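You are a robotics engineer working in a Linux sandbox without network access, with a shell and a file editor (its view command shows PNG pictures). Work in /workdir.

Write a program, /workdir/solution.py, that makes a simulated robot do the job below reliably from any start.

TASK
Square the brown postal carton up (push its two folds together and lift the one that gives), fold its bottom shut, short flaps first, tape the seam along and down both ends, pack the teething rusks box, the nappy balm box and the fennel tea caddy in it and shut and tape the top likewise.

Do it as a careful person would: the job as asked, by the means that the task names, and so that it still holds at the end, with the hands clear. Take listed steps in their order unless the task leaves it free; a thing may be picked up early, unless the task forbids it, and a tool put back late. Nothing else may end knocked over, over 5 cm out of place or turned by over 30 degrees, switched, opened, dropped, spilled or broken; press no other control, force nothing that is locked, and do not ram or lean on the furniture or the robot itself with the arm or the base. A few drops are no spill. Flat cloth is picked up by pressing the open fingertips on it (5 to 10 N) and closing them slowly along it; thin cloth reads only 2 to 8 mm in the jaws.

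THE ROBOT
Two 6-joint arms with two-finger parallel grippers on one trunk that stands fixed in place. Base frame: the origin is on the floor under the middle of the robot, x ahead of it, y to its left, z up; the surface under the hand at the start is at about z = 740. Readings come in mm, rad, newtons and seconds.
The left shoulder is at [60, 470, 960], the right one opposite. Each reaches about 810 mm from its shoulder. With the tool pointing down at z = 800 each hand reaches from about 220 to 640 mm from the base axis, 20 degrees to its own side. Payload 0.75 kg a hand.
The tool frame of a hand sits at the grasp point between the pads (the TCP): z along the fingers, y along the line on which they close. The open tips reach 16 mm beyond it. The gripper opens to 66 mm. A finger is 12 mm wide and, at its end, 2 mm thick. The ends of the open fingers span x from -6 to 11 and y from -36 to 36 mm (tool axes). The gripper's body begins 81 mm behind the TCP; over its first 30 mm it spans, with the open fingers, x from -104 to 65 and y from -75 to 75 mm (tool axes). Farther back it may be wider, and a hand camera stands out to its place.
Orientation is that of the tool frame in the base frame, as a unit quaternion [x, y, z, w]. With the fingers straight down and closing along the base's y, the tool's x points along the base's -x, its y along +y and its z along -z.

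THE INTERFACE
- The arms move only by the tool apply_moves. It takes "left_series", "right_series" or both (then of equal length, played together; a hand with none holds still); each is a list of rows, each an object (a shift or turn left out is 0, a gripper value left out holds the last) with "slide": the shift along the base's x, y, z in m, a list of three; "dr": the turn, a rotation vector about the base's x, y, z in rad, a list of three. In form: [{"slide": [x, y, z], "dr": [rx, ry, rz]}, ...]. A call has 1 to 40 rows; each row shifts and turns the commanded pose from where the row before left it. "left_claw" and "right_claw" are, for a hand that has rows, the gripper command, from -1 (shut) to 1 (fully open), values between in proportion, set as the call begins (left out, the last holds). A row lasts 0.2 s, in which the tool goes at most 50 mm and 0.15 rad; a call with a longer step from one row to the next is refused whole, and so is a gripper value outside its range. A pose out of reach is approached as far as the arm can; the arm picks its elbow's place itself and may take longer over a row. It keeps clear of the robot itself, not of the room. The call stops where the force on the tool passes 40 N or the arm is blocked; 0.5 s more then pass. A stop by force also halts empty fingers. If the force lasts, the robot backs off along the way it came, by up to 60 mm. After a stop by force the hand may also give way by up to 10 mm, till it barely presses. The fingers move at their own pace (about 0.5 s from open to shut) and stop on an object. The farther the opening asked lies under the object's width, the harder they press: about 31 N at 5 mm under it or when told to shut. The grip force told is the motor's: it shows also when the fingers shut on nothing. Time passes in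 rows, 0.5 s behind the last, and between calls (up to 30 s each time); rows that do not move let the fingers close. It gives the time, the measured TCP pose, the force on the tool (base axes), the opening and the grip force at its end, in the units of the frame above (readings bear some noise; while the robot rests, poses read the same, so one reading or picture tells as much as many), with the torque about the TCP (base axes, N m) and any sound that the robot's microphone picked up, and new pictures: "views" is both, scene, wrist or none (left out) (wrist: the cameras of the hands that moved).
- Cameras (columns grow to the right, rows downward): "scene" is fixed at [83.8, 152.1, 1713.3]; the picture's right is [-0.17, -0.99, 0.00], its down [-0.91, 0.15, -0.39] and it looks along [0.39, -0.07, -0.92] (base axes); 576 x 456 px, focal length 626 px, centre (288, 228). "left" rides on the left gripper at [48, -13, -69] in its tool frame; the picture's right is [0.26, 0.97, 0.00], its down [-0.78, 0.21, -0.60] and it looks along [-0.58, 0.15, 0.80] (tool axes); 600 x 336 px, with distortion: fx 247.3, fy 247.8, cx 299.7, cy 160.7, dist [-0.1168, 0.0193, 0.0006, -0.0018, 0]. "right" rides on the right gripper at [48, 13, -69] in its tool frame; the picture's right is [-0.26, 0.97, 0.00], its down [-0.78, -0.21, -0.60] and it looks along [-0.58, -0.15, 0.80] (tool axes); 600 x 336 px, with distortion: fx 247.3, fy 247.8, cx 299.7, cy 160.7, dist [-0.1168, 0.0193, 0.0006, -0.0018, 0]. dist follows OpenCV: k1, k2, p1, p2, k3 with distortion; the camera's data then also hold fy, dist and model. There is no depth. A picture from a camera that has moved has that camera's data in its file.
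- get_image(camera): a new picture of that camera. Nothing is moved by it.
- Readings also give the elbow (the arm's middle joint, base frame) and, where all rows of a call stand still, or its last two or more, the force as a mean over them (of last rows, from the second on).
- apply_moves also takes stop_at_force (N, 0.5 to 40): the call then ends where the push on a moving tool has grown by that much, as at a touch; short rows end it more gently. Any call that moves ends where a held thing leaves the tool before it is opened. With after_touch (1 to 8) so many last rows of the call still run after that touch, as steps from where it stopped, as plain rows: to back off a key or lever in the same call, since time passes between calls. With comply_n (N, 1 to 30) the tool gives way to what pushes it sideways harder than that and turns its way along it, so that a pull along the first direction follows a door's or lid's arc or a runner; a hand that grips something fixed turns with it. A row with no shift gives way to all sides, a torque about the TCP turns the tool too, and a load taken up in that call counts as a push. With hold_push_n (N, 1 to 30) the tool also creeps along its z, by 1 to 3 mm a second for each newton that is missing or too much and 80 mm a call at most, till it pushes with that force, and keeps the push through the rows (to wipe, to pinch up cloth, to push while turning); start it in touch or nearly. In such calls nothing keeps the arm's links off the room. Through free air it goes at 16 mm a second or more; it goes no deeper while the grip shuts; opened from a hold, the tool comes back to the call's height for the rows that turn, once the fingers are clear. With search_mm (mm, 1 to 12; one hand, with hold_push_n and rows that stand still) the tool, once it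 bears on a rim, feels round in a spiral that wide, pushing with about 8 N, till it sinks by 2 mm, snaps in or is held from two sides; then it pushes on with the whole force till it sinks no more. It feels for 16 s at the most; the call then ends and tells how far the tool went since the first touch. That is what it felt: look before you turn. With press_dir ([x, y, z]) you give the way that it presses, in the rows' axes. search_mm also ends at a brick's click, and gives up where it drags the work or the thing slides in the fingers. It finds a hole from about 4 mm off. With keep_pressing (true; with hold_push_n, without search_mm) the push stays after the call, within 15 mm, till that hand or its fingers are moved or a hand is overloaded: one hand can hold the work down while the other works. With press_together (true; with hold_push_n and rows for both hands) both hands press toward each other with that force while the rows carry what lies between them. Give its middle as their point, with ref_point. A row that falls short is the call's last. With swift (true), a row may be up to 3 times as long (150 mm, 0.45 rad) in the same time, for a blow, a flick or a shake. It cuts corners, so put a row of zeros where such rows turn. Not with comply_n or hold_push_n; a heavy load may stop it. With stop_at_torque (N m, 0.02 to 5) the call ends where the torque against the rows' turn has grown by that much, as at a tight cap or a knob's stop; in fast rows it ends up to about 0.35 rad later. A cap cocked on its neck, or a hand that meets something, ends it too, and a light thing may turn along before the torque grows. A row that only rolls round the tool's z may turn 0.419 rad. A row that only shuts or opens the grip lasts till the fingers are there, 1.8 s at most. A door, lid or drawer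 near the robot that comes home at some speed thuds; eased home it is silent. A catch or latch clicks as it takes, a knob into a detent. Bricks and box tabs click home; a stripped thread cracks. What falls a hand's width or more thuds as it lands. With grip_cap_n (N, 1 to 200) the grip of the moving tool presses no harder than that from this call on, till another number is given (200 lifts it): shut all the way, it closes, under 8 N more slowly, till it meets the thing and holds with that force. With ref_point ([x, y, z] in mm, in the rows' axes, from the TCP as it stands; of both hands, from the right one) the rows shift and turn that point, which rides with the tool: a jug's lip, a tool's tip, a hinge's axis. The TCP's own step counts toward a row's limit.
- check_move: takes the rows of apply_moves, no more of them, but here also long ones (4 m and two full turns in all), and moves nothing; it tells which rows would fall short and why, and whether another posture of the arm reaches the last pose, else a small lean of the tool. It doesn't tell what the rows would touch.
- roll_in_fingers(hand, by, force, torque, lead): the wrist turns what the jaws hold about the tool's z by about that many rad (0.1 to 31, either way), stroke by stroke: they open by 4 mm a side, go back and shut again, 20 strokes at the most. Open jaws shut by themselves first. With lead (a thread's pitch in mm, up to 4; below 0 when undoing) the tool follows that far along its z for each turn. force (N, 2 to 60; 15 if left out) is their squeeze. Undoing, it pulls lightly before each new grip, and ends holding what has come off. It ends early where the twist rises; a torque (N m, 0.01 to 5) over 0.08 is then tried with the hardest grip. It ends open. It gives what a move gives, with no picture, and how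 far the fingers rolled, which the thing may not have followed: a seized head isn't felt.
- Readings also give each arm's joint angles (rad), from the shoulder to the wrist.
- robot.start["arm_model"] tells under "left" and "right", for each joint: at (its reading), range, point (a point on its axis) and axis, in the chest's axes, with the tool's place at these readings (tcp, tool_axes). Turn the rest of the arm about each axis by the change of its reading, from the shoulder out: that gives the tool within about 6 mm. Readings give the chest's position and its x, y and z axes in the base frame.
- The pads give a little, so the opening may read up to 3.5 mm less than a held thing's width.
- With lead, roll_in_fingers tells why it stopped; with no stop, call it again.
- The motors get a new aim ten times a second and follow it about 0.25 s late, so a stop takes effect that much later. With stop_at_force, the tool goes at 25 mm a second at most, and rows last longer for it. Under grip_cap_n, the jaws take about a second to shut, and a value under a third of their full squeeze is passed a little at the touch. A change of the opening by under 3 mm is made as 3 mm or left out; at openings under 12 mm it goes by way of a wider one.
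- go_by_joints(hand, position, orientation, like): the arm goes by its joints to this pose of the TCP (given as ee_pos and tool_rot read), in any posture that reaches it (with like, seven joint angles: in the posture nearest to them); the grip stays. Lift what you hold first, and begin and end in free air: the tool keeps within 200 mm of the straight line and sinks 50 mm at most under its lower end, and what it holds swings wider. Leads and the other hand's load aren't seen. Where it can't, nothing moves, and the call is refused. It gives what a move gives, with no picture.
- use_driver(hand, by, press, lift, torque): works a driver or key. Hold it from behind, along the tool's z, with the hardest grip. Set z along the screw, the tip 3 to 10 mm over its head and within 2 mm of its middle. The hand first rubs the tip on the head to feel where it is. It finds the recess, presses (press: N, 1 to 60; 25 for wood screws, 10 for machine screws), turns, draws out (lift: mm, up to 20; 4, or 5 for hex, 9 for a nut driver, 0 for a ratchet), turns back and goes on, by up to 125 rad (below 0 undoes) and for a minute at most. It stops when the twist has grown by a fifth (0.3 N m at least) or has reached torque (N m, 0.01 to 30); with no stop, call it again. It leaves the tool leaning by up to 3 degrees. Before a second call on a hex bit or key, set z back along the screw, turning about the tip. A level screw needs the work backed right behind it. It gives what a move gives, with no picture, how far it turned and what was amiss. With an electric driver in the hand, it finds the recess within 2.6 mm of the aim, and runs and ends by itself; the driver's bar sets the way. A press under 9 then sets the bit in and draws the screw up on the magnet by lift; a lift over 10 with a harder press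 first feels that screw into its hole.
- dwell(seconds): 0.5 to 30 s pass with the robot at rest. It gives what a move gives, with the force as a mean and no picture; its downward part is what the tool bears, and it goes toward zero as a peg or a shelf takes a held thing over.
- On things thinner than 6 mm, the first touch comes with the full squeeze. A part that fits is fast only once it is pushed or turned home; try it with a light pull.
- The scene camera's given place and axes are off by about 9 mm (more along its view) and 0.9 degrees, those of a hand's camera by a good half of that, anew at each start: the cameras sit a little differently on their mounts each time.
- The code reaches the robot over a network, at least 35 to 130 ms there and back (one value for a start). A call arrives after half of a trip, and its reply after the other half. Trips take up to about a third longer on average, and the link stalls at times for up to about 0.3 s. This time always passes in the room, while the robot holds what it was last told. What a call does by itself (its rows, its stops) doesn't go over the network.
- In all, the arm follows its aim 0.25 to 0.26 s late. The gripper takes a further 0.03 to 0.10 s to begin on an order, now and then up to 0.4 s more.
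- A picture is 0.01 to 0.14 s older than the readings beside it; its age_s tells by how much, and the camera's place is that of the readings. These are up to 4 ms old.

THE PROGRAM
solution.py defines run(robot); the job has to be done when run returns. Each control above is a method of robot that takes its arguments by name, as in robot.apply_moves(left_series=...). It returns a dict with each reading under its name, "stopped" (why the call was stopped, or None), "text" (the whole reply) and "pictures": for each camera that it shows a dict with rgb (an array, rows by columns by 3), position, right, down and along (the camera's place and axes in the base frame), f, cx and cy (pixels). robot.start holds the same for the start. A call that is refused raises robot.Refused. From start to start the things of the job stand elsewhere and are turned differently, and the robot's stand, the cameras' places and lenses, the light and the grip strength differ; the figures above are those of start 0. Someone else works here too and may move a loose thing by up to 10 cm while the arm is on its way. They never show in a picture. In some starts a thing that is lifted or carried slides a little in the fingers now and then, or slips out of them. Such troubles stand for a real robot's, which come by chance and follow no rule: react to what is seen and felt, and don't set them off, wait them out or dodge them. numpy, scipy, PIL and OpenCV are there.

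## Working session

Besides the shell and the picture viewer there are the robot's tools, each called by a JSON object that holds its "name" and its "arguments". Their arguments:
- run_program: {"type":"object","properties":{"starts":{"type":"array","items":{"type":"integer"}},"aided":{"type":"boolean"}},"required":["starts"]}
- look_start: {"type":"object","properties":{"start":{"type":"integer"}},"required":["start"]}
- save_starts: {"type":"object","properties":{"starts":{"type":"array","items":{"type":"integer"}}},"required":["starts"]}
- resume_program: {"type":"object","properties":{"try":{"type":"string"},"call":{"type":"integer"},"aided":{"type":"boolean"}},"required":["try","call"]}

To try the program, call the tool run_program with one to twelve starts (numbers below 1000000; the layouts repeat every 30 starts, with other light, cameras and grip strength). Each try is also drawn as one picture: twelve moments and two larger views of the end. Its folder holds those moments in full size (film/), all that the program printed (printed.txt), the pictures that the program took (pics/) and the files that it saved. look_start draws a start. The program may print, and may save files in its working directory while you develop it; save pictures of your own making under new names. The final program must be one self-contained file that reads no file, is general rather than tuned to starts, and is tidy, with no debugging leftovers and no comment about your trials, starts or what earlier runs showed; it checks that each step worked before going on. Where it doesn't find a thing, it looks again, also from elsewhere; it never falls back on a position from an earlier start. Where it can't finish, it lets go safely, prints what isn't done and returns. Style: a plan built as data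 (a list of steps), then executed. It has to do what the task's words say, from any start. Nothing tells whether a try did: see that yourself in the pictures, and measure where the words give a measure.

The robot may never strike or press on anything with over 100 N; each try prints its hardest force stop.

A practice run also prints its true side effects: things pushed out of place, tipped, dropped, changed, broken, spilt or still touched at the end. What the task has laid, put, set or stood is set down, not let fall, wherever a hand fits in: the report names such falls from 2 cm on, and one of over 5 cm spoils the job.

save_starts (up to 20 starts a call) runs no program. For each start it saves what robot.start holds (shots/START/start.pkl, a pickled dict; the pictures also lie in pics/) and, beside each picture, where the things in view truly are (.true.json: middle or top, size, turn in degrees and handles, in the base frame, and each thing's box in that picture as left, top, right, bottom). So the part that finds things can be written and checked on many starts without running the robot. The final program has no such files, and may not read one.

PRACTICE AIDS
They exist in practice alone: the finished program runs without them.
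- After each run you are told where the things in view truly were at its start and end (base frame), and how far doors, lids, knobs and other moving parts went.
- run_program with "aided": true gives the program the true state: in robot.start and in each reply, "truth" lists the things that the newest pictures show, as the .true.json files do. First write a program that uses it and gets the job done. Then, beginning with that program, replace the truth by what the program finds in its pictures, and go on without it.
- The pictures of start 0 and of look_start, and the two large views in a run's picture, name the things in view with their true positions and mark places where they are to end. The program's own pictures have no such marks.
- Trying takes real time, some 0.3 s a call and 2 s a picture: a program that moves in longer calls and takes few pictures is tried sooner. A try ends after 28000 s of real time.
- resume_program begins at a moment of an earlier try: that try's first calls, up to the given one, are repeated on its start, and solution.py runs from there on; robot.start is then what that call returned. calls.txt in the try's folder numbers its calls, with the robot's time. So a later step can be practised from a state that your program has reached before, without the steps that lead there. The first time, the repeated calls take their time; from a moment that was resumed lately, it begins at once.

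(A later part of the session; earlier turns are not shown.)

{"name": "run_program", "arguments": {"starts": [20,21,22,23,24,25,56,57,214,215], "aided": false}}

```text
start 20: the program ran to its end; ended at 1143 s after 599 calls; force stops 0; side effects: none; picture: runs/133_start20/film.png
truly, at the start (base frame, mm): brown postal carton middle [374.0, 18.0, 742.0], turned -76.0 degrees; teething rusks box middle [508.0, 323.0, 779.0], turned -100.0 degrees; brown postal carton inside top [331.0, 8.0, 828.0], turned -76.0 degrees; nappy balm box middle [335.0, 352.0, 761.0], turned -96.0 degrees; fennel tea caddy middle [422.0, 337.0, 780.0], turned -100.0 degrees; brown postal carton left bottom flap middle [279.0, 31.0, 749.0], turned to 0.0 degrees (shut 90.0, open 0.0); brown postal carton front bottom flap middle [283.0, -4.0, 742.0], turned to 0.0 degrees (shut 90.0, open 0.0); brown postal carton left wall middle [366.0, 53.0, 749.0], turned to 2.0 degrees (shut 90.0, open 0.0); brown postal carton back bottom flap middle [324.0, -169.0, 752.0], turned to 0.0 degrees (shut 90.0, open 0.0); cream goods tray middle [424.0, 337.0, 747.0], turned -100.0 degrees; brown postal carton back wall middle [415.0, -146.0, 752.0], turned to 178.0 degrees (shut 90.0, open 0.0); brown postal carton left top flap middle [453.0, 74.0, 749.0], turned to 0.0 degrees (shut 90.0, open 0.0); brown postal carton front top flap middle [466.0, 41.0, 742.0], turned to 0.0 degrees (shut 90.0, open 0.0); brown postal carton back top flap middle [506.0, -124.0, 752.0], turned to 0.0 degrees (shut 90.0, open 0.0)
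truly, at the end (base frame, mm): brown postal carton middle [360.0, 15.0, 792.0], turned 13.0 degrees; cream goods tray middle [424.0, 337.0, 747.0], turned -100.0 degrees; brown postal carton back wall middle [406.0, -152.0, 792.0], turned to 92.2 degrees (shut 90.0, open 0.0); brown postal carton back top flap middle [396.0, -110.0, 843.0], turned to 89.9 degrees (shut 90.0, open 0.0); brown postal carton left top flap middle [306.0, -85.0, 839.0], turned to 90.0 degrees (shut 90.0, open 0.0); brown postal carton left wall middle [264.0, -96.0, 792.0], turned to 87.8 degrees (shut 90.0, open 0.0); red tape gun middle [536.0, -351.0, 769.0], turned 6.0 degrees; brown postal carton front top flap middle [370.0, -27.0, 843.0], turned to 90.3 degrees (shut 90.0, open 0.0); brown postal carton right top flap middle [460.0, -52.0, 835.0], turned to 95.9 degrees (shut 90.0, open 0.0); brown postal carton right wall middle [501.0, -41.0, 792.0], turned to 87.8 degrees (shut 90.0, open 0.0)
truly, parts that move: brown postal carton left bottom flap turns from 90 (shut) to 0 (open) degrees: 0 at the start, 0 to 156.2 on the way, 89.8 at the end; brown postal carton front bottom flap turns from 90 (shut) to 0 (open) degrees: 0 at the start, -32.2 to 90.4 on the way, 90 at the end; brown postal carton left wall turns from 90 (shut) to 0 (open) degrees: 2 at the start, 2 to 135 on the way, 87.8 at the end; brown postal carton back bottom flap turns from 90 (shut) to 0 (open) degrees: 0 at the start, -32.2 to 90.4 on the way, 90.1 at the end; brown postal carton back wall turns from 90 (shut) to 0 (open) degrees: 178 at the start, 45 to 178 on the way, 92.2 at the end; brown postal carton left top flap turns from 90 (shut) to 0 (open) degrees: 0 at the start, 0 to 92.7 on the way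, 90 at the end; brown postal carton front top flap turns from 90 (shut) to 0 (open) degrees: 0 at the start, -50.6 to 90.3 on the way, 90.3 at the end; brown postal carton back top flap turns from 90 (shut) to 0 (open) degrees: 0 at the start, -51.2 to 90.4 on the way, 89.9 at the end
The carton is packed and taped.

start 21: the program ran to its end; ended at 1140 s after 591 calls; force stops 0; side effects: none; picture: runs/133_start21/film.png
truly, at the start (base frame, mm): brown postal carton middle [462.0, -1.0, 742.0], turned -98.0 degrees; teething rusks box middle [493.0, 277.0, 779.0], turned -111.0 degrees; brown postal carton inside top [418.0, 5.0, 828.0], turned -98.0 degrees; nappy balm box middle [330.0, 341.0, 761.0], turned -107.0 degrees; fennel tea caddy middle [412.0, 309.0, 780.0], turned -111.0 degrees; brown postal carton back bottom flap middle [346.0, -157.0, 752.0], turned to 0.0 degrees (shut 90.0, open 0.0); brown postal carton front bottom flap middle [369.0, 12.0, 742.0], turned to 0.0 degrees (shut 90.0, open 0.0); brown postal carton left bottom flap middle [378.0, 46.0, 749.0], turned to 0.0 degrees (shut 90.0, open 0.0); brown postal carton back wall middle [439.0, -169.0, 752.0], turned to 178.0 degrees (shut 90.0, open 0.0); brown postal carton left wall middle [467.0, 34.0, 749.0], turned to 2.0 degrees (shut 90.0, open 0.0); cream goods tray middle [414.0, 308.0, 747.0], turned -111.0 degrees; brown postal carton back top flap middle [532.0, -182.0, 752.0], turned to 0.0 degrees (shut 90.0, open 0.0); brown postal carton front top flap middle [555.0, -14.0, 742.0], turned to 0.0 degrees (shut 90.0, open 0.0); brown postal carton left top flap middle [556.0, 21.0, 749.0], turned to 0.0 degrees (shut 90.0, open 0.0)
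truly, at the end (base frame, mm): brown postal carton middle [361.0, 18.0, 792.0], turned 13.0 degrees; red tape gun middle [414.0, -431.0, 769.0], turned 11.0 degrees; cream goods tray middle [414.0, 308.0, 747.0], turned -111.0 degrees; brown postal carton back wall middle [407.0, -150.0, 792.0], turned to 92.1 degrees (shut 90.0, open 0.0); brown postal carton back top flap middle [397.0, -108.0, 843.0], turned to 89.9 degrees (shut 90.0, open 0.0); brown postal carton left top flap middle [307.0, -83.0, 839.0], turned to 90.0 degrees (shut 90.0, open 0.0); brown postal carton left wall middle [265.0, -94.0, 792.0], turned to 87.9 degrees (shut 90.0, open 0.0); brown postal carton front top flap middle [371.0, -24.0, 843.0], turned to 90.3 degrees (shut 90.0, open 0.0); brown postal carton right top flap middle [461.0, -49.0, 834.0], turned to 96.5 degrees (shut 90.0, open 0.0); brown postal carton right wall middle [502.0, -38.0, 792.0], turned to 87.9 degrees (shut 90.0, open 0.0)
truly, parts that move: brown postal carton back bottom flap turns from 90 (shut) to 0 (open) degrees: 0 at the start, -33.1 to 90.4 on the way, 90.1 at the end; brown postal carton front bottom flap turns from 90 (shut) to 0 (open) degrees: 0 at the start, -32.5 to 90.4 on the way, 90 at the end; brown postal carton left bottom flap turns from 90 (shut) to 0 (open) degrees: 0 at the start, 0 to 156.7 on the way, 89.8 at the end; brown postal carton back wall turns from 90 (shut) to 0 (open) degrees: 178 at the start, 49.1 to 178 on the way, 92.1 at the end; brown postal carton left wall turns from 90 (shut) to 0 (open) degrees: 2 at the start, 2 to 130.9 on the way, 87.9 at the end; brown postal carton back top flap turns from 90 (shut) to 0 (open) degrees: 0 at the start, -49.6 to 90.4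 on the way, 89.9 at the end; brown postal carton front top flap turns from 90 (shut) to 0 (open) degrees: 0 at the start, -50.7 to 90.3 on the way, 90.3 at the end; brown postal carton left top flap turns from 90 (shut) to 0 (open) degrees: 0 at the start, 0 to 91.9 on the way, 90 at the end
The carton is packed and taped.

start 22: the program ran to its end; ended at 1142 s after 585 calls; force stops 0; side effects: none; picture: runs/133_start22/film.png
truly, at the start (base frame, mm): brown postal carton middle [381.0, 16.0, 742.0], turned -104.0 degrees; teething rusks box middle [496.0, 324.0, 779.0], turned -92.0 degrees; brown postal carton inside top [338.0, 27.0, 828.0], turned -104.0 degrees; nappy balm box middle [321.0, 329.0, 761.0], turned -88.0 degrees; fennel tea caddy middle [409.0, 326.0, 780.0], turned -92.0 degrees; brown postal carton front bottom flap middle [290.0, 39.0, 742.0], turned to 0.0 degrees (shut 90.0, open 0.0); brown postal carton left bottom flap middle [303.0, 72.0, 749.0], turned to 0.0 degrees (shut 90.0, open 0.0); brown postal carton back bottom flap middle [248.0, -126.0, 752.0], turned to 0.0 degrees (shut 90.0, open 0.0); brown postal carton left wall middle [390.0, 50.0, 749.0], turned to 2.0 degrees (shut 90.0, open 0.0); brown postal carton back wall middle [339.0, -149.0, 752.0], turned to 178.0 degrees (shut 90.0, open 0.0); cream goods tray middle [411.0, 326.0, 747.0], turned -92.0 degrees; brown postal carton front top flap middle [472.0, -8.0, 742.0], turned to 0.0 degrees (shut 90.0, open 0.0); brown postal carton left top flap middle [477.0, 27.0, 749.0], turned to 0.0 degrees (shut 90.0, open 0.0); brown postal carton back top flap middle [430.0, -172.0, 752.0], turned to 0.0 degrees (shut 90.0, open 0.0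)
truly, at the end (base frame, mm): brown postal carton middle [359.0, 19.0, 792.0], turned 13.0 degrees; cream goods tray middle [411.0, 326.0, 747.0], turned -92.0 degrees; red tape gun middle [483.0, -422.0, 769.0], turned 28.0 degrees; brown postal carton back wall middle [404.0, -149.0, 792.0], turned to 92.2 degrees (shut 90.0, open 0.0); brown postal carton back top flap middle [394.0, -106.0, 843.0], turned to 89.9 degrees (shut 90.0, open 0.0); brown postal carton left top flap middle [304.0, -81.0, 839.0], turned to 90.0 degrees (shut 90.0, open 0.0); brown postal carton left wall middle [263.0, -93.0, 792.0], turned to 87.8 degrees (shut 90.0, open 0.0); brown postal carton front top flap middle [368.0, -23.0, 843.0], turned to 90.3 degrees (shut 90.0, open 0.0); brown postal carton right top flap middle [458.0, -48.0, 836.0], turned to 94.2 degrees (shut 90.0, open 0.0); brown postal carton right wall middle [500.0, -37.0, 792.0], turned to 87.8 degrees (shut 90.0, open 0.0)
truly, parts that move: brown postal carton front bottom flap turns from 90 (shut) to 0 (open) degrees: 0 at the start, -31.7 to 90.4 on the way, 90 at the end; brown postal carton left bottom flap turns from 90 (shut) to 0 (open) degrees: 0 at the start, -1 to 155.5 on the way, 89.8 at the end; brown postal carton back bottom flap turns from 90 (shut) to 0 (open) degrees: 0 at the start, -32.5 to 90.4 on the way, 90.1 at the end; brown postal carton left wall turns from 90 (shut) to 0 (open) degrees: 2 at the start, 2 to 130.7 on the way, 87.8 at the end; brown postal carton back wall turns from 90 (shut) to 0 (open) degrees: 178 at the start, 49.3 to 178 on the way, 92.2 at the end; brown postal carton front top flap turns from 90 (shut) to 0 (open) degrees: 0 at the start, -50 to 90.3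 on the way, 90.3 at the end; brown postal carton left top flap turns from 90 (shut) to 0 (open) degrees: 0 at the start, 0 to 93.9 on the way, 90 at the end; brown postal carton back top flap turns from 90 (shut) to 0 (open) degrees: 0 at the start, -51.8 to 90.4 on the way, 89.9 at the end
The carton is packed and taped.

start 23: the program ran to its end; ended at 1099 s after 592 calls; force stops 0; side effects: none; picture: runs/133_start23/film.png
truly, at the start (base frame, mm): brown postal carton middle [430.0, 21.0, 742.0], turned -96.0 degrees; teething rusks box middle [493.0, 347.0, 779.0], turned -66.0 degrees; brown postal carton inside top [386.0, 26.0, 828.0], turned -96.0 degrees; nappy balm box middle [333.0, 277.0, 761.0], turned -62.0 degrees; fennel tea caddy middle [414.0, 312.0, 780.0], turned -66.0 degrees; brown postal carton front bottom flap middle [337.0, 31.0, 742.0], turned to 0.0 degrees (shut 90.0, open 0.0); brown postal carton left bottom flap middle [345.0, 66.0, 749.0], turned to 0.0 degrees (shut 90.0, open 0.0); brown postal carton left wall middle [434.0, 56.0, 749.0], turned to 2.0 degrees (shut 90.0, open 0.0); brown postal carton back bottom flap middle [319.0, -138.0, 752.0], turned to 0.0 degrees (shut 90.0, open 0.0); brown postal carton back wall middle [412.0, -148.0, 752.0], turned to 178.0 degrees (shut 90.0, open 0.0); brown postal carton left top flap middle [524.0, 47.0, 749.0], turned to 0.0 degrees (shut 90.0, open 0.0); brown postal carton front top flap middle [524.0, 11.0, 742.0], turned to 0.0 degrees (shut 90.0, open 0.0); cream goods tray middle [416.0, 313.0, 747.0], turned -66.0 degrees; brown postal carton back top flap middle [505.0, -158.0, 752.0], turned to 0.0 degrees (shut 90.0, open 0.0);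 postal carton leaflet middle [752.0, -94.0, 873.0], turned -78.0 degrees
truly, at the end (base frame, mm): brown postal carton middle [359.0, 16.0, 792.0], turned 12.0 degrees; red tape gun middle [423.0, -410.0, 769.0], turned 12.0 degrees; cream goods tray middle [416.0, 313.0, 747.0], turned -66.0 degrees; brown postal carton back wall middle [402.0, -153.0, 792.0], turned to 92.1 degrees (shut 90.0, open 0.0); brown postal carton back top flap middle [393.0, -110.0, 843.0], turned to 89.9 degrees (shut 90.0, open 0.0); brown postal carton left top flap middle [304.0, -84.0, 839.0], turned to 90.0 degrees (shut 90.0, open 0.0); brown postal carton left wall middle [262.0, -95.0, 792.0], turned to 87.9 degrees (shut 90.0, open 0.0); brown postal carton front top flap middle [369.0, -26.0, 843.0], turned to 90.3 degrees (shut 90.0, open 0.0); brown postal carton right top flap middle [458.0, -53.0, 835.0], turned to 95.1 degrees (shut 90.0, open 0.0); brown postal carton right wall middle [500.0, -43.0, 792.0], turned to 87.9 degrees (shut 90.0, open 0.0)
truly, parts that move: brown postal carton front bottom flap turns from 90 (shut) to 0 (open) degrees: 0 at the start, -32 to 90.4 on the way, 90 at the end; brown postal carton left bottom flap turns from 90 (shut) to 0 (open) degrees: 0 at the start, -1.3 to 156.6 on the way, 89.8 at the end; brown postal carton left wall turns from 90 (shut) to 0 (open) degrees: 2 at the start, 2 to 134.6 on the way, 87.9 at the end; brown postal carton back bottom flap turns from 90 (shut) to 0 (open) degrees: 0 at the start, -32.6 to 90.4 on the way, 90.1 at the end; brown postal carton back wall turns from 90 (shut) to 0 (open) degrees: 178 at the start, 45.4 to 178 on the way, 92.1 at the end; brown postal carton left top flap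 turns from 90 (shut) to 0 (open) degrees: 0 at the start, 0 to 93.1 on the way, 90 at the end; brown postal carton front top flap turns from 90 (shut) to 0 (open) degrees: 0 at the start, -51.4 to 90.3 on the way, 90.3 at the end; brown postal carton back top flap turns from 90 (shut) to 0 (open) degrees: 0 at the start, -51.1 to 90.4 on the way, 89.9 at the end
The carton is packed and taped.

start 24: the program ran to its end; ended at 1098 s after 590 calls; force stops 0; side effects: none; picture: runs/133_start24/film.png
truly, at the start (base frame, mm): brown postal carton middle [371.0, 53.0, 742.0], turned -87.0 degrees; teething rusks box middle [513.0, 287.0, 779.0], turned -97.0 degrees; brown postal carton inside top [326.0, 50.0, 828.0], turned -87.0 degrees; nappy balm box middle [339.0, 308.0, 761.0], turned -93.0 degrees; fennel tea caddy middle [427.0, 298.0, 780.0], turned -97.0 degrees; brown postal carton back bottom flap middle [287.0, -122.0, 752.0], turned to 0.0 degrees (shut 90.0, open 0.0); brown postal carton front bottom flap middle [277.0, 47.0, 742.0], turned to 0.0 degrees (shut 90.0, open 0.0); cream goods tray middle [429.0, 297.0, 747.0], turned -97.0 degrees; brown postal carton left bottom flap middle [279.0, 83.0, 749.0], turned to 0.0 degrees (shut 90.0, open 0.0); brown postal carton back wall middle [381.0, -117.0, 752.0], turned to 178.0 degrees (shut 90.0, open 0.0); brown postal carton left wall middle [369.0, 88.0, 749.0], turned to 2.0 degrees (shut 90.0, open 0.0); brown postal carton back top flap middle [474.0, -111.0, 752.0], turned to 0.0 degrees (shut 90.0, open 0.0); brown postal carton front top flap middle [465.0, 58.0, 742.0], turned to 0.0 degrees (shut 90.0, open 0.0); brown postal carton left top flap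 middle [459.0, 93.0, 749.0], turned to 0.0 degrees (shut 90.0, open 0.0)
truly, at the end (base frame, mm): brown postal carton middle [368.0, 14.0, 792.0], turned 12.0 degrees; cream goods tray middle [429.0, 297.0, 747.0], turned -97.0 degrees; brown postal carton back wall middle [409.0, -155.0, 792.0], turned to 92.3 degrees (shut 90.0, open 0.0); brown postal carton back top flap middle [400.0, -113.0, 843.0], turned to 89.9 degrees (shut 90.0, open 0.0); brown postal carton left top flap middle [311.0, -85.0, 839.0], turned to 90.0 degrees (shut 90.0, open 0.0); brown postal carton left wall middle [269.0, -96.0, 792.0], turned to 87.7 degrees (shut 90.0, open 0.0); brown postal carton front top flap middle [376.0, -29.0, 843.0], turned to 90.3 degrees (shut 90.0, open 0.0); red tape gun middle [569.0, -403.0, 769.0], turned 3.0 degrees; brown postal carton right top flap middle [466.0, -56.0, 835.0], turned to 95.6 degrees (shut 90.0, open 0.0); brown postal carton right wall middle [508.0, -46.0, 792.0], turned to 87.7 degrees (shut 90.0, open 0.0)
truly, parts that move: brown postal carton back bottom flap turns from 90 (shut) to 0 (open) degrees: 0 at the start, -32.7 to 90.5 on the way, 90 at the end; brown postal carton front bottom flap turns from 90 (shut) to 0 (open) degrees: 0 at the start, -32.5 to 90.4 on the way, 90 at the end; brown postal carton left bottom flap turns from 90 (shut) to 0 (open) degrees: 0 at the start, -0.5 to 156.8 on the way, 89.8 at the end; brown postal carton back wall turns from 90 (shut) to 0 (open) degrees: 178 at the start, 48.8 to 178 on the way, 92.3 at the end; brown postal carton left wall turns from 90 (shut) to 0 (open) degrees: 2 at the start, 2 to 131.2 on the way, 87.7 at the end; brown postal carton back top flap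 turns from 90 (shut) to 0 (open) degrees: 0 at the start, -51.6 to 90.3 on the way, 89.9 at the end; brown postal carton front top flap turns from 90 (shut) to 0 (open) degrees: 0 at the start, -48.2 to 90.3 on the way, 90.3 at the end; brown postal carton left top flap turns from 90 (shut) to 0 (open) degrees: 0 at the start, 0 to 91.5 on the way, 90 at the end
The carton is packed and taped.

start 25: the program ran to its end; ended at 1177 s after 630 calls; force stops 0; side effects: none; picture: runs/133_start25/film.png
truly, at the start (base frame, mm): brown postal carton middle [390.0, 4.0, 742.0], turned -91.0 degrees; teething rusks box middle [518.0, 317.0, 779.0], turned -86.0 degrees; brown postal carton inside top [346.0, 5.0, 828.0], turned -91.0 degrees; nappy balm box middle [343.0, 304.0, 761.0], turned -82.0 degrees; fennel tea caddy middle [431.0, 311.0, 780.0], turned -86.0 degrees; brown postal carton left wall middle [391.0, 39.0, 749.0], turned to 2.0 degrees (shut 90.0, open 0.0); brown postal carton left bottom flap middle [301.0, 41.0, 749.0], turned to 0.0 degrees (shut 90.0, open 0.0); brown postal carton front bottom flap middle [296.0, 6.0, 742.0], turned to 0.0 degrees (shut 90.0, open 0.0); brown postal carton left top flap middle [481.0, 37.0, 749.0], turned to 0.0 degrees (shut 90.0, open 0.0); brown postal carton front top flap middle [484.0, 2.0, 742.0], turned to 0.0 degrees (shut 90.0, open 0.0); brown postal carton back wall middle [386.0, -166.0, 752.0], turned to 178.0 degrees (shut 90.0, open 0.0); brown postal carton back bottom flap middle [292.0, -164.0, 752.0], turned to 0.0 degrees (shut 90.0, open 0.0); brown postal carton back top flap middle [480.0, -168.0, 752.0], turned to 0.0 degrees (shut 90.0, open 0.0);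 cream goods tray middle [433.0, 311.0, 747.0], turned -86.0 degrees
truly, at the end (base frame, mm): brown postal carton middle [364.0, 16.0, 792.0], turned 13.0 degrees; cream goods tray middle [432.0, 311.0, 747.0], turned -86.0 degrees; red tape gun middle [503.0, -399.0, 769.0], turned 17.0 degrees; brown postal carton back top flap middle [399.0, -110.0, 843.0], turned to 89.9 degrees (shut 90.0, open 0.0); brown postal carton back wall middle [408.0, -152.0, 792.0], turned to 92.3 degrees (shut 90.0, open 0.0); brown postal carton left top flap middle [309.0, -84.0, 839.0], turned to 90.0 degrees (shut 90.0, open 0.0); brown postal carton left wall middle [267.0, -95.0, 792.0], turned to 87.7 degrees (shut 90.0, open 0.0); brown postal carton front top flap middle [373.0, -26.0, 843.0], turned to 90.3 degrees (shut 90.0, open 0.0); brown postal carton right top flap middle [463.0, -52.0, 834.0], turned to 96.9 degrees (shut 90.0, open 0.0); brown postal carton right wall middle [505.0, -41.0, 792.0], turned to 87.7 degrees (shut 90.0, open 0.0)
truly, parts that move: brown postal carton left wall turns from 90 (shut) to 0 (open) degrees: 2 at the start, 2 to 132.4 on the way, 87.7 at the end; brown postal carton left bottom flap turns from 90 (shut) to 0 (open) degrees: 0 at the start, -0.4 to 157.1 on the way, 89.8 at the end; brown postal carton front bottom flap turns from 90 (shut) to 0 (open) degrees: 0 at the start, -31.8 to 90.4 on the way, 90 at the end; brown postal carton left top flap turns from 90 (shut) to 0 (open) degrees: 0 at the start, -1 to 92.8 on the way, 90 at the end; brown postal carton front top flap turns from 90 (shut) to 0 (open) degrees: 0 at the start, -52.2 to 90.3 on the way, 90.3 at the end; brown postal carton back wall turns from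 90 (shut) to 0 (open) degrees: 178 at the start, 47.6 to 178 on the way, 92.3 at the end; brown postal carton back bottom flap turns from 90 (shut) to 0 (open) degrees: 0 at the start, -31.9 to 90.5 on the way, 90 at the end; brown postal carton back top flap turns from 90 (shut) to 0 (open) degrees: 0 at the start, -52.2 to 90.4 on the way, 89.9 at the end
Trying to pack the nappy balm box: stopped in row 7 (left hand): the held thing left the tool; the commanded pose is now the measured one.
The carton is packed and taped.

start 56: the program ran to its end; ended at 1108 s after 590 calls; force stops 0; side effects: none; picture: runs/133_start56/film.png
truly, at the start (base frame, mm): brown postal carton middle [410.0, 45.0, 742.0], turned -90.0 degrees; teething rusks box middle [520.0, 290.0, 779.0], turned -90.0 degrees; brown postal carton inside top [365.0, 45.0, 828.0], turned -90.0 degrees; nappy balm box middle [345.0, 290.0, 761.0], turned -86.0 degrees; fennel tea caddy middle [433.0, 290.0, 780.0], turned -90.0 degrees; brown postal carton front bottom flap middle [316.0, 45.0, 742.0], turned to 0.0 degrees (shut 90.0, open 0.0); brown postal carton left bottom flap middle [320.0, 80.0, 749.0], turned to 0.0 degrees (shut 90.0, open 0.0); brown postal carton back bottom flap middle [316.0, -125.0, 752.0], turned to 0.0 degrees (shut 90.0, open 0.0); brown postal carton left wall middle [410.0, 80.0, 749.0], turned to 2.0 degrees (shut 90.0, open 0.0); brown postal carton back wall middle [410.0, -125.0, 752.0], turned to 178.0 degrees (shut 90.0, open 0.0); brown postal carton front top flap middle [504.0, 45.0, 742.0], turned to 0.0 degrees (shut 90.0, open 0.0); brown postal carton left top flap middle [500.0, 80.0, 749.0], turned to 0.0 degrees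 (shut 90.0, open 0.0); brown postal carton back top flap middle [504.0, -125.0, 752.0], turned to 0.0 degrees (shut 90.0, open 0.0); cream goods tray middle [435.0, 290.0, 747.0], turned -90.0 degrees; red tape gun middle [435.0, -385.0, 769.0], turned 10.0 degrees
truly, at the end (base frame, mm): brown postal carton middle [360.0, 20.0, 792.0], turned 14.0 degrees; red tape gun middle [444.0, -381.0, 769.0], turned 11.0 degrees; cream goods tray middle [435.0, 290.0, 747.0], turned -90.0 degrees; brown postal carton back wall middle [408.0, -147.0, 792.0], turned to 92.2 degrees (shut 90.0, open 0.0); brown postal carton back top flap middle [398.0, -105.0, 843.0], turned to 89.9 degrees (shut 90.0, open 0.0); brown postal carton left top flap middle [307.0, -81.0, 839.0], turned to 90.0 degrees (shut 90.0, open 0.0); brown postal carton left wall middle [266.0, -93.0, 792.0], turned to 87.8 degrees (shut 90.0, open 0.0); brown postal carton front top flap middle [371.0, -22.0, 843.0], turned to 90.3 degrees (shut 90.0, open 0.0); brown postal carton right top flap middle [461.0, -46.0, 835.0], turned to 95.4 degrees (shut 90.0, open 0.0); brown postal carton right wall middle [502.0, -35.0, 792.0], turned to 87.8 degrees (shut 90.0, open 0.0)
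truly, parts that move: brown postal carton front bottom flap turns from 90 (shut) to 0 (open) degrees: 0 at the start, -32.2 to 90.4 on the way, 90 at the end; brown postal carton left bottom flap turns from 90 (shut) to 0 (open) degrees: 0 at the start, 0 to 157 on the way, 89.8 at the end; brown postal carton back bottom flap turns from 90 (shut) to 0 (open) degrees: 0 at the start, -32.7 to 90.5 on the way, 90.1 at the end; brown postal carton left wall turns from 90 (shut) to 0 (open) degrees: 2 at the start, 2 to 131.2 on the way, 87.8 at the end; brown postal carton back wall turns from 90 (shut) to 0 (open) degrees: 178 at the start, 48.8 to 178 on the way, 92.2 at the end; brown postal carton front top flap turns from 90 (shut) to 0 (open) degrees: 0 at the start, -55.4 to 90.3 on the way, 90.3 at the end; brown postal carton left top flap turns from 90 (shut) to 0 (open) degrees: 0 at the start, -0.3 to 96.6 on the way, 90 at the end; brown postal carton back top flap turns from 90 (shut) to 0 (open) degrees: 0 at the start, -50.9 to 90.4 on the way, 89.9 at the end
The carton is packed and taped.

start 57: the program ran to its end; ended at 1574 s after 799 calls; force stops 6, the hardest at 40 N; side effects: none; picture: runs/133_start57/film.png
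truly, at the start (base frame, mm): brown postal carton middle [410.0, 45.0, 742.0], turned -90.0 degrees; teething rusks box middle [520.0, 290.0, 779.0], turned -90.0 degrees; brown postal carton inside top [365.0, 45.0, 828.0], turned -90.0 degrees; nappy balm box middle [345.0, 290.0, 761.0], turned -86.0 degrees; fennel tea caddy middle [433.0, 290.0, 780.0], turned -90.0 degrees; brown postal carton front bottom flap middle [316.0, 45.0, 742.0], turned to 0.0 degrees (shut 90.0, open 0.0); brown postal carton left bottom flap middle [320.0, 80.0, 749.0], turned to 0.0 degrees (shut 90.0, open 0.0); brown postal carton left wall middle [410.0, 80.0, 749.0], turned to 2.0 degrees (shut 90.0, open 0.0); brown postal carton back bottom flap middle [316.0, -125.0, 752.0], turned to 0.0 degrees (shut 90.0, open 0.0); brown postal carton back wall middle [410.0, -125.0, 752.0], turned to 178.0 degrees (shut 90.0, open 0.0); brown postal carton front top flap middle [504.0, 45.0, 742.0], turned to 0.0 degrees (shut 90.0, open 0.0); brown postal carton left top flap middle [500.0, 80.0, 749.0], turned to 0.0 degrees (shut 90.0, open 0.0); brown postal carton back top flap middle [504.0, -125.0, 752.0], turned to 0.0 degrees (shut 90.0, open 0.0); cream goods tray middle [435.0, 290.0, 747.0], turned -90.0 degrees; red tape gun middle [435.0, -385.0, 769.0], turned 10.0 degrees
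truly, at the end (base frame, mm): brown postal carton middle [370.0, 13.0, 792.0], turned 12.0 degrees; brown postal carton back top flap middle [406.0, -121.0, 869.0], turned to 53.4 degrees (shut 90.0, open 0.0); brown postal carton front top flap middle [378.0, -20.0, 869.0], turned to 53.0 degrees (shut 90.0, open 0.0); brown postal carton left top flap middle [315.0, -86.0, 840.0], turned to 88.9 degrees (shut 90.0, open 0.0); brown postal carton back wall middle [414.0, -155.0, 792.0], turned to 92.2 degrees (shut 90.0, open 0.0); cream goods tray middle [435.0, 290.0, 747.0], turned -90.0 degrees; brown postal carton right top flap middle [469.0, -55.0, 836.0], turned to 94.4 degrees (shut 90.0, open 0.0); brown postal carton left wall middle [273.0, -97.0, 792.0], turned to 87.8 degrees (shut 90.0, open 0.0); brown postal carton back bottom flap middle [405.0, -113.0, 742.0], turned to 90.0 degrees (shut 90.0, open 0.0); brown postal carton right wall middle [511.0, -44.0, 792.0], turned to 87.8 degrees (shut 90.0, open 0.0); brown postal carton right bottom flap middle [469.0, -55.0, 745.0], turned to 89.8 degrees (shut 90.0, open 0.0); red tape gun middle [666.0, 84.0, 769.0], turned -121.0 degrees
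truly, parts that move: brown postal carton front bottom flap turns from 90 (shut) to 0 (open) degrees: 0 at the start, -31.4 to 90.4 on the way, 90 at the end; brown postal carton left bottom flap turns from 90 (shut) to 0 (open) degrees: 0 at the start, 0 to 156.1 on the way, 89.8 at the end; brown postal carton left wall turns from 90 (shut) to 0 (open) degrees: 2 at the start, 2 to 131.5 on the way, 87.8 at the end; brown postal carton back bottom flap turns from 90 (shut) to 0 (open) degrees: 0 at the start, -32.8 to 90.5 on the way, 90 at the end; brown postal carton back wall turns from 90 (shut) to 0 (open) degrees: 178 at the start, 48.5 to 178 on the way, 92.2 at the end; brown postal carton front top flap turns from 90 (shut) to 0 (open) degrees: 0 at the start, -54.3 to 90.3 on the way, 53 at the end; brown postal carton left top flap turns from 90 (shut) to 0 (open) degrees: 0 at the start, -0.6 to 94.6 on the way, 88.9 at the end; brown postal carton back top flap turns from 90 (shut) to 0 (open) degrees: 0 at the start, -49.8 to 90.4 on the way, 53.4 at the end
Trying to tape the top: the tape parted on the way.
After that: the tape gun isn't to be seen.
Trying to tape the top: the tape gun isn't to be seen.
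After that: the tape gun isn't to be seen.
Trying to tape the top: the tape gun isn't to be seen.
After that: the tape gun isn't to be seen.
Trying to tape the top: the tape gun isn't to be seen.
After that: the tape gun isn't to be seen.
Not done: tape the top; put the tape gun back; make sure of the top's tape; take the hands away

start 214: the program ran to its end; ended at 1115 s after 611 calls; force stops 0; side effects: none; picture: runs/133_start214/film.png
truly, at the start (base frame, mm): brown postal carton middle [378.0, 7.0, 742.0], turned -82.0 degrees; teething rusks box middle [567.0, 294.0, 779.0], turned -104.0 degrees; brown postal carton inside top [334.0, 1.0, 828.0], turned -82.0 degrees; nappy balm box middle [397.0, 336.0, 761.0], turned -100.0 degrees; fennel tea caddy middle [483.0, 315.0, 780.0], turned -104.0 degrees; brown postal carton left bottom flap middle [284.0, 29.0, 749.0], turned to 0.0 degrees (shut 90.0, open 0.0); brown postal carton front bottom flap middle [285.0, -6.0, 742.0], turned to 0.0 degrees (shut 90.0, open 0.0); brown postal carton left wall middle [373.0, 42.0, 749.0], turned to 2.0 degrees (shut 90.0, open 0.0); brown postal carton back bottom flap middle [310.0, -174.0, 752.0], turned to 0.0 degrees (shut 90.0, open 0.0); brown postal carton back wall middle [403.0, -161.0, 752.0], turned to 178.0 degrees (shut 90.0, open 0.0); brown postal carton left top flap middle [462.0, 55.0, 749.0], turned to 0.0 degrees (shut 90.0, open 0.0); brown postal carton front top flap middle [471.0, 21.0, 742.0], turned to 0.0 degrees (shut 90.0, open 0.0); brown postal carton back top flap middle [496.0, -147.0, 752.0], turned to 0.0 degrees (shut 90.0, open 0.0); cream goods tray middle [485.0, 314.0, 747.0], turned -104.0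 degrees
truly, at the end (base frame, mm): brown postal carton middle [366.0, 13.0, 792.0], turned 12.0 degrees; brown postal carton back wall middle [409.0, -155.0, 792.0], turned to 92.1 degrees (shut 90.0, open 0.0); cream goods tray middle [485.0, 314.0, 747.0], turned -104.0 degrees; brown postal carton back top flap middle [399.0, -113.0, 843.0], turned to 89.9 degrees (shut 90.0, open 0.0); brown postal carton left top flap middle [310.0, -87.0, 839.0], turned to 90.0 degrees (shut 90.0, open 0.0); brown postal carton left wall middle [268.0, -97.0, 792.0], turned to 87.9 degrees (shut 90.0, open 0.0); red tape gun middle [556.0, -420.0, 769.0], turned 2.0 degrees; brown postal carton front top flap middle [375.0, -29.0, 843.0], turned to 90.3 degrees (shut 90.0, open 0.0); brown postal carton right top flap middle [465.0, -56.0, 835.0], turned to 96.0 degrees (shut 90.0, open 0.0); brown postal carton right wall middle [506.0, -45.0, 792.0], turned to 87.9 degrees (shut 90.0, open 0.0)
truly, parts that move: brown postal carton left bottom flap turns from 90 (shut) to 0 (open) degrees: 0 at the start, 0 to 157.7 on the way, 89.8 at the end; brown postal carton front bottom flap turns from 90 (shut) to 0 (open) degrees: 0 at the start, -32.1 to 90.4 on the way, 90 at the end; brown postal carton left wall turns from 90 (shut) to 0 (open) degrees: 2 at the start, 2 to 134.5 on the way, 87.9 at the end; brown postal carton back bottom flap turns from 90 (shut) to 0 (open) degrees: 0 at the start, -32.3 to 90.5 on the way, 90 at the end; brown postal carton back wall turns from 90 (shut) to 0 (open) degrees: 178 at the start, 45.5 to 178 on the way, 92.1 at the end; brown postal carton left top flap turns from 90 (shut) to 0 (open) degrees: 0 at the start, -0.6 to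 92.3 on the way, 90 at the end; brown postal carton front top flap turns from 90 (shut) to 0 (open) degrees: 0 at the start, -49.3 to 90.3 on the way, 90.3 at the end; brown postal carton back top flap turns from 90 (shut) to 0 (open) degrees: 0 at the start, -51.1 to 90.4 on the way, 89.9 at the end
The carton is packed and taped.

start 215: the program ran to its end; ended at 1225 s after 655 calls; force stops 0; side effects: none; picture: runs/133_start215/film.png
truly, at the start (base frame, mm): brown postal carton middle [446.0, 0.0, 742.0], turned -89.0 degrees; teething rusks box middle [556.0, 310.0, 779.0], turned -95.0 degrees; brown postal carton inside top [401.0, -1.0, 828.0], turned -89.0 degrees; nappy balm box middle [382.0, 325.0, 761.0], turned -91.0 degrees; fennel tea caddy middle [469.0, 317.0, 780.0], turned -95.0 degrees; brown postal carton front bottom flap middle [352.0, -2.0, 742.0], turned to 0.0 degrees (shut 90.0, open 0.0); brown postal carton left bottom flap middle [355.0, 33.0, 749.0], turned to 0.0 degrees (shut 90.0, open 0.0); brown postal carton left wall middle [445.0, 35.0, 749.0], turned to 2.0 degrees (shut 90.0, open 0.0); brown postal carton back bottom flap middle [356.0, -172.0, 752.0], turned to 0.0 degrees (shut 90.0, open 0.0); brown postal carton back wall middle [450.0, -170.0, 752.0], turned to 178.0 degrees (shut 90.0, open 0.0); brown postal carton left top flap middle [535.0, 38.0, 749.0], turned to 0.0 degrees (shut 90.0, open 0.0); brown postal carton front top flap middle [540.0, 3.0, 742.0], turned to 0.0 degrees (shut 90.0, open 0.0); brown postal carton back top flap middle [544.0, -167.0, 752.0], turned to 0.0 degrees (shut 90.0, open 0.0); cream goods tray middle [471.0, 317.0, 747.0], turned -95.0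 degrees
truly, at the end (base frame, mm): brown postal carton middle [366.0, 13.0, 792.0], turned 13.0 degrees; cream goods tray middle [471.0, 317.0, 747.0], turned -95.0 degrees; brown postal carton back wall middle [412.0, -154.0, 792.0], turned to 92.2 degrees (shut 90.0, open 0.0); brown postal carton back top flap middle [402.0, -112.0, 843.0], turned to 89.9 degrees (shut 90.0, open 0.0); brown postal carton left top flap middle [312.0, -87.0, 839.0], turned to 90.0 degrees (shut 90.0, open 0.0); red tape gun middle [544.0, -411.0, 769.0], turned 16.0 degrees; brown postal carton left wall middle [271.0, -98.0, 792.0], turned to 87.8 degrees (shut 90.0, open 0.0); brown postal carton front top flap middle [376.0, -29.0, 843.0], turned to 90.3 degrees (shut 90.0, open 0.0); brown postal carton right top flap middle [467.0, -54.0, 835.0], turned to 95.3 degrees (shut 90.0, open 0.0); brown postal carton right wall middle [508.0, -43.0, 792.0], turned to 87.8 degrees (shut 90.0, open 0.0)
truly, parts that move: brown postal carton front bottom flap turns from 90 (shut) to 0 (open) degrees: 0 at the start, -33.9 to 90.5 on the way, 90 at the end; brown postal carton left bottom flap turns from 90 (shut) to 0 (open) degrees: 0 at the start, 0 to 159.1 on the way, 89.8 at the end; brown postal carton left wall turns from 90 (shut) to 0 (open) degrees: 2 at the start, 2 to 130.3 on the way, 87.8 at the end; brown postal carton back bottom flap turns from 90 (shut) to 0 (open) degrees: 0 at the start, -33.2 to 90.4 on the way, 90 at the end; brown postal carton back wall turns from 90 (shut) to 0 (open) degrees: 178 at the start, 49.7 to 178 on the way, 92.2 at the end; brown postal carton left top flap turns from 90 (shut) to 0 (open) degrees: 0 at the start, -0.1 to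 95.1 on the way, 90 at the end; brown postal carton front top flap turns from 90 (shut) to 0 (open) degrees: 0 at the start, -50.9 to 90.3 on the way, 90.3 at the end; brown postal carton back top flap turns from 90 (shut) to 0 (open) degrees: 0 at the start, -50.7 to 90.4 on the way, 89.9 at the end
Trying to tape the top: stopped in row 10 (right hand): the held thing left the tool; the commanded pose is now the measured one.
The carton is packed and taped.
```

View /workdir/runs/133_start57/film.png

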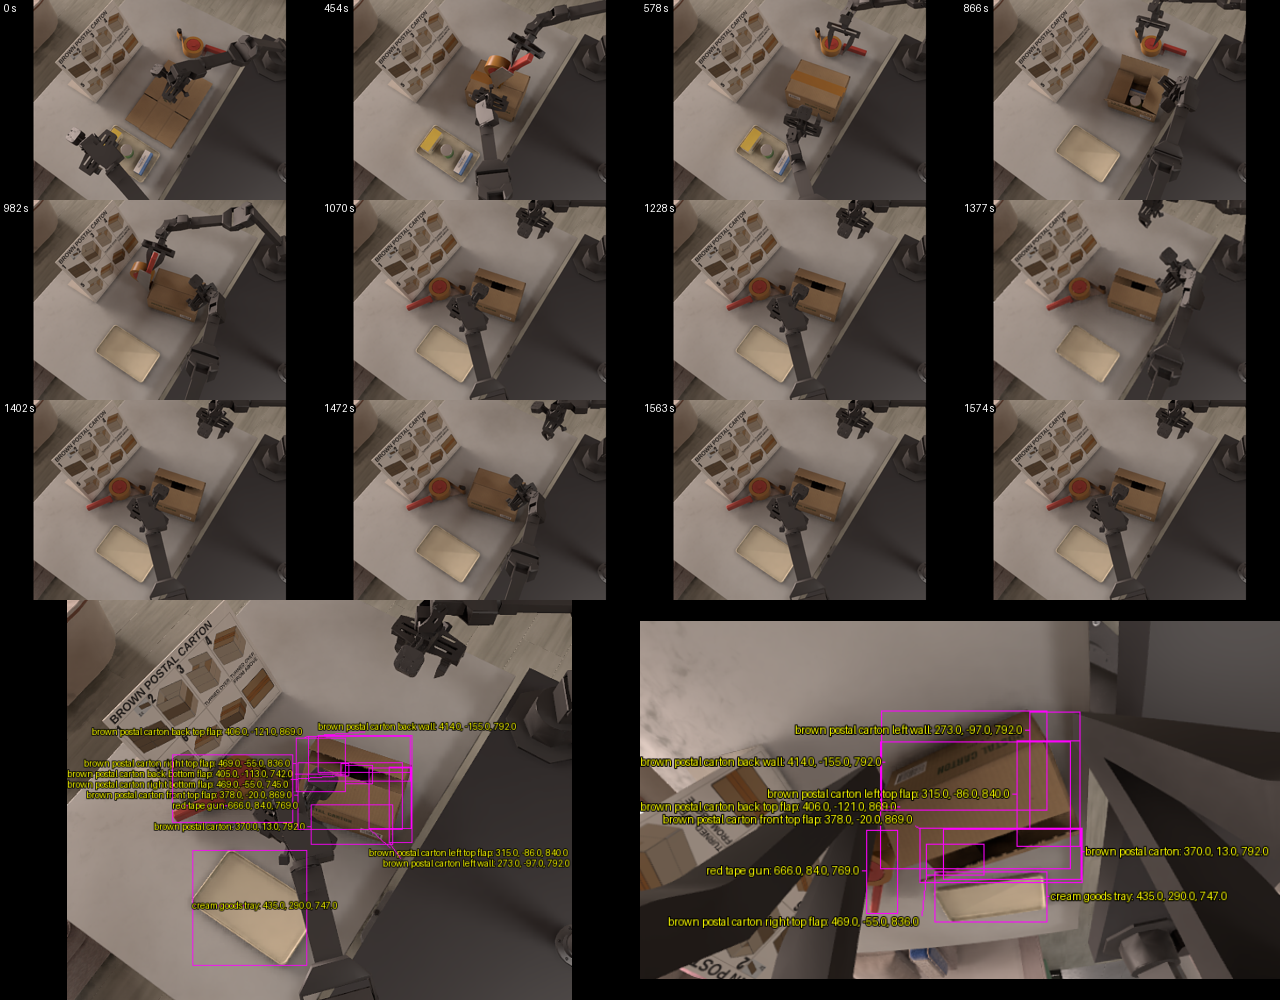

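```bash
cd /workdir/runs/133_start57 && ls && ls pics | wc -l && ls film && head -c 600 calls.txt && grep -n -i -E "stop|snap|rip|thud" calls.txt | tail -50 | cut -c1-220
```

```text
calls.txt
film
film.png
pics
printed.txt
solution.py
716
00_0s.png
01_454s.png
02_578s.png
03_866s.png
04_982s.png
05_1070s.png
06_1228s.png
07_1377s.png
08_1402s.png
09_1472s.png
10_1563s.png
11_1574s.png
1 4.4 s apply_moves
2 4.5 s get_image
3 4.6 s get_image
4 4.8 s get_image
5 4.9 s get_image
6 9.0 s apply_moves
7 9.1 s get_image
8 9.2 s get_image
9 9.3 s get_image
10 13.8 s apply_moves
11 13.9 s get_image
12 14.0 s get_image
13 14.1 s get_image
14 16.2 s apply_moves
15 18.2 s apply_moves
16 18.3 s get_image
17 18.4 s get_image
18 18.6 s get_image
19 20.4 s apply_moves
20 21.8 s apply_moves
21 22.8 s apply_moves
22 23.8 s apply_moves
23 24.9 s apply_moves
24 25.9 s apply_moves
25 26.9 s apply_moves
26 30.5 s apply_moves
27 33.1 s apply_moves
28 34.5 s apply_moves
29 34.6 s get_image
30 36.2 
```

```bash
cd /workdir/runs/133_start57 && awk '$2>955 && $2<1075' calls.txt | tr '\n' ';' | cut -c1-3500; echo; ls pics | tail -5; ls pics | grep png | sed -n '195,275p' | tr '\n' ' '; cat printed.txt
```

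```text
496 955.1 s get_image;497 955.3 s get_image;498 961.1 s apply_moves;499 961.2 s get_image;500 961.3 s get_image;501 961.5 s get_image;502 968.7 s apply_moves;503 968.8 s get_image;504 968.9 s get_image;505 969.0 s get_image;506 972.4 s apply_moves;507 972.5 s get_image;508 972.6 s get_image;509 972.7 s get_image;510 978.4 s apply_moves;511 978.5 s get_image;512 978.6 s get_image;513 978.7 s get_image;514 981.9 s apply_moves;515 982.0 s get_image;516 982.1 s get_image;517 982.2 s get_image;518 985.3 s apply_moves;519 985.4 s get_image;520 985.5 s get_image;521 985.6 s get_image;522 988.6 s apply_moves;523 988.7 s get_image;524 988.8 s get_image;525 988.9 s get_image;526 991.8 s apply_moves;527 991.9 s get_image;528 992.0 s get_image;529 992.1 s get_image;530 996.0 s apply_moves;531 996.1 s get_image;532 996.2 s get_image;533 996.3 s get_image;534 999.7 s dwell;535 1001.8 s apply_moves;536 1003.4 s apply_moves;537 1005.0 s dwell;538 1006.6 s apply_moves;539 1008.2 s apply_moves;540 1009.8 s dwell;541 1011.2 s apply_moves;542 1012.9 s apply_moves;543 1013.9 s apply_moves;544 1015.5 s apply_moves;545 1020.4 s apply_moves;546 1021.8 s apply_moves;547 1026.8 s apply_moves;548 1026.9 s get_image;549 1030.6 s apply_moves;550 1030.7 s get_image;551 1034.9 s apply_moves;552 1035.0 s get_image;553 1040.4 s apply_moves;554 1040.5 s get_image;555 1044.6 s apply_moves;556 1044.7 s get_image;557 1048.9 s apply_moves;558 1049.0 s get_image;559 1053.8 s apply_moves;560 1053.9 s get_image;561 1057.3 s apply_moves;562 1062.2 s apply_moves;563 1062.3 s get_image;564 1062.4 s get_image;565 1062.5 s get_image;566 1066.2 s get_image;567 1066.3 s get_image;568 1066.4 s get_image;569 1069.9 s get_image;570 1070.0 s get_image;571 1070.1 s get_image;572 1073.3 s get_image;573 1073.5 s get_image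;574 1073.5 s get_image;

824_scene.png
825_left.json
825_left.png
826_right.json
826_right.png
478_scene.png 481_scene.png 482_left.png 483_right.png 502_scene.png 503_left.png 506_right.png 509_right.png 511_right.png 513_right.png 518_right.png 519_scene.png 520_left.png 522_right.png 523_scene.png 524_left.png 526_right.png 527_scene.png 528_left.png 530_right.png 531_scene.png 532_left.png 534_right.png 535_scene.png 536_left.png 538_right.png 539_scene.png 540_left.png 542_right.png 543_scene.png 544_left.png 546_right.png 547_scene.png 548_left.png 550_right.png 551_scene.png 552_left.png 554_right.png 555_scene.png 556_left.png 571_right.png 573_right.png 575_right.png 577_right.png 579_right.png 582_right.png 584_right.png 587_scene.png 588_left.png 589_right.png 590_scene.png 591_left.png 592_right.png 593_scene.png 594_left.png 595_right.png 596_scene.png 597_left.png 598_right.png 599_scene.png 600_left.png 601_right.png 605_scene.png 606_left.png 607_right.png 621_scene.png 622_left.png 625_right.png 627_right.png 629_right.png 631_right.png 633_right.png 635_right.png 637_right.png 646_right.png 648_right.png 651_right.png 653_right.png 655_right.png 657_right.png 659_right.png Trying to tape the top: the tape parted on the way.
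After that: the tape gun isn't to be seen.
Trying to tape the top: the tape gun isn't to be seen.
After that: the tape gun isn't to be seen.
Trying to tape the top: the tape gun isn't to be seen.
After that: the tape gun isn't to be seen.
Trying to tape the top: the tape gun isn't to be seen.
After that: the tape gun isn't to be seen.
Not done: tape the top; put the tape gun back; make sure of the top's tape; take the hands away
```

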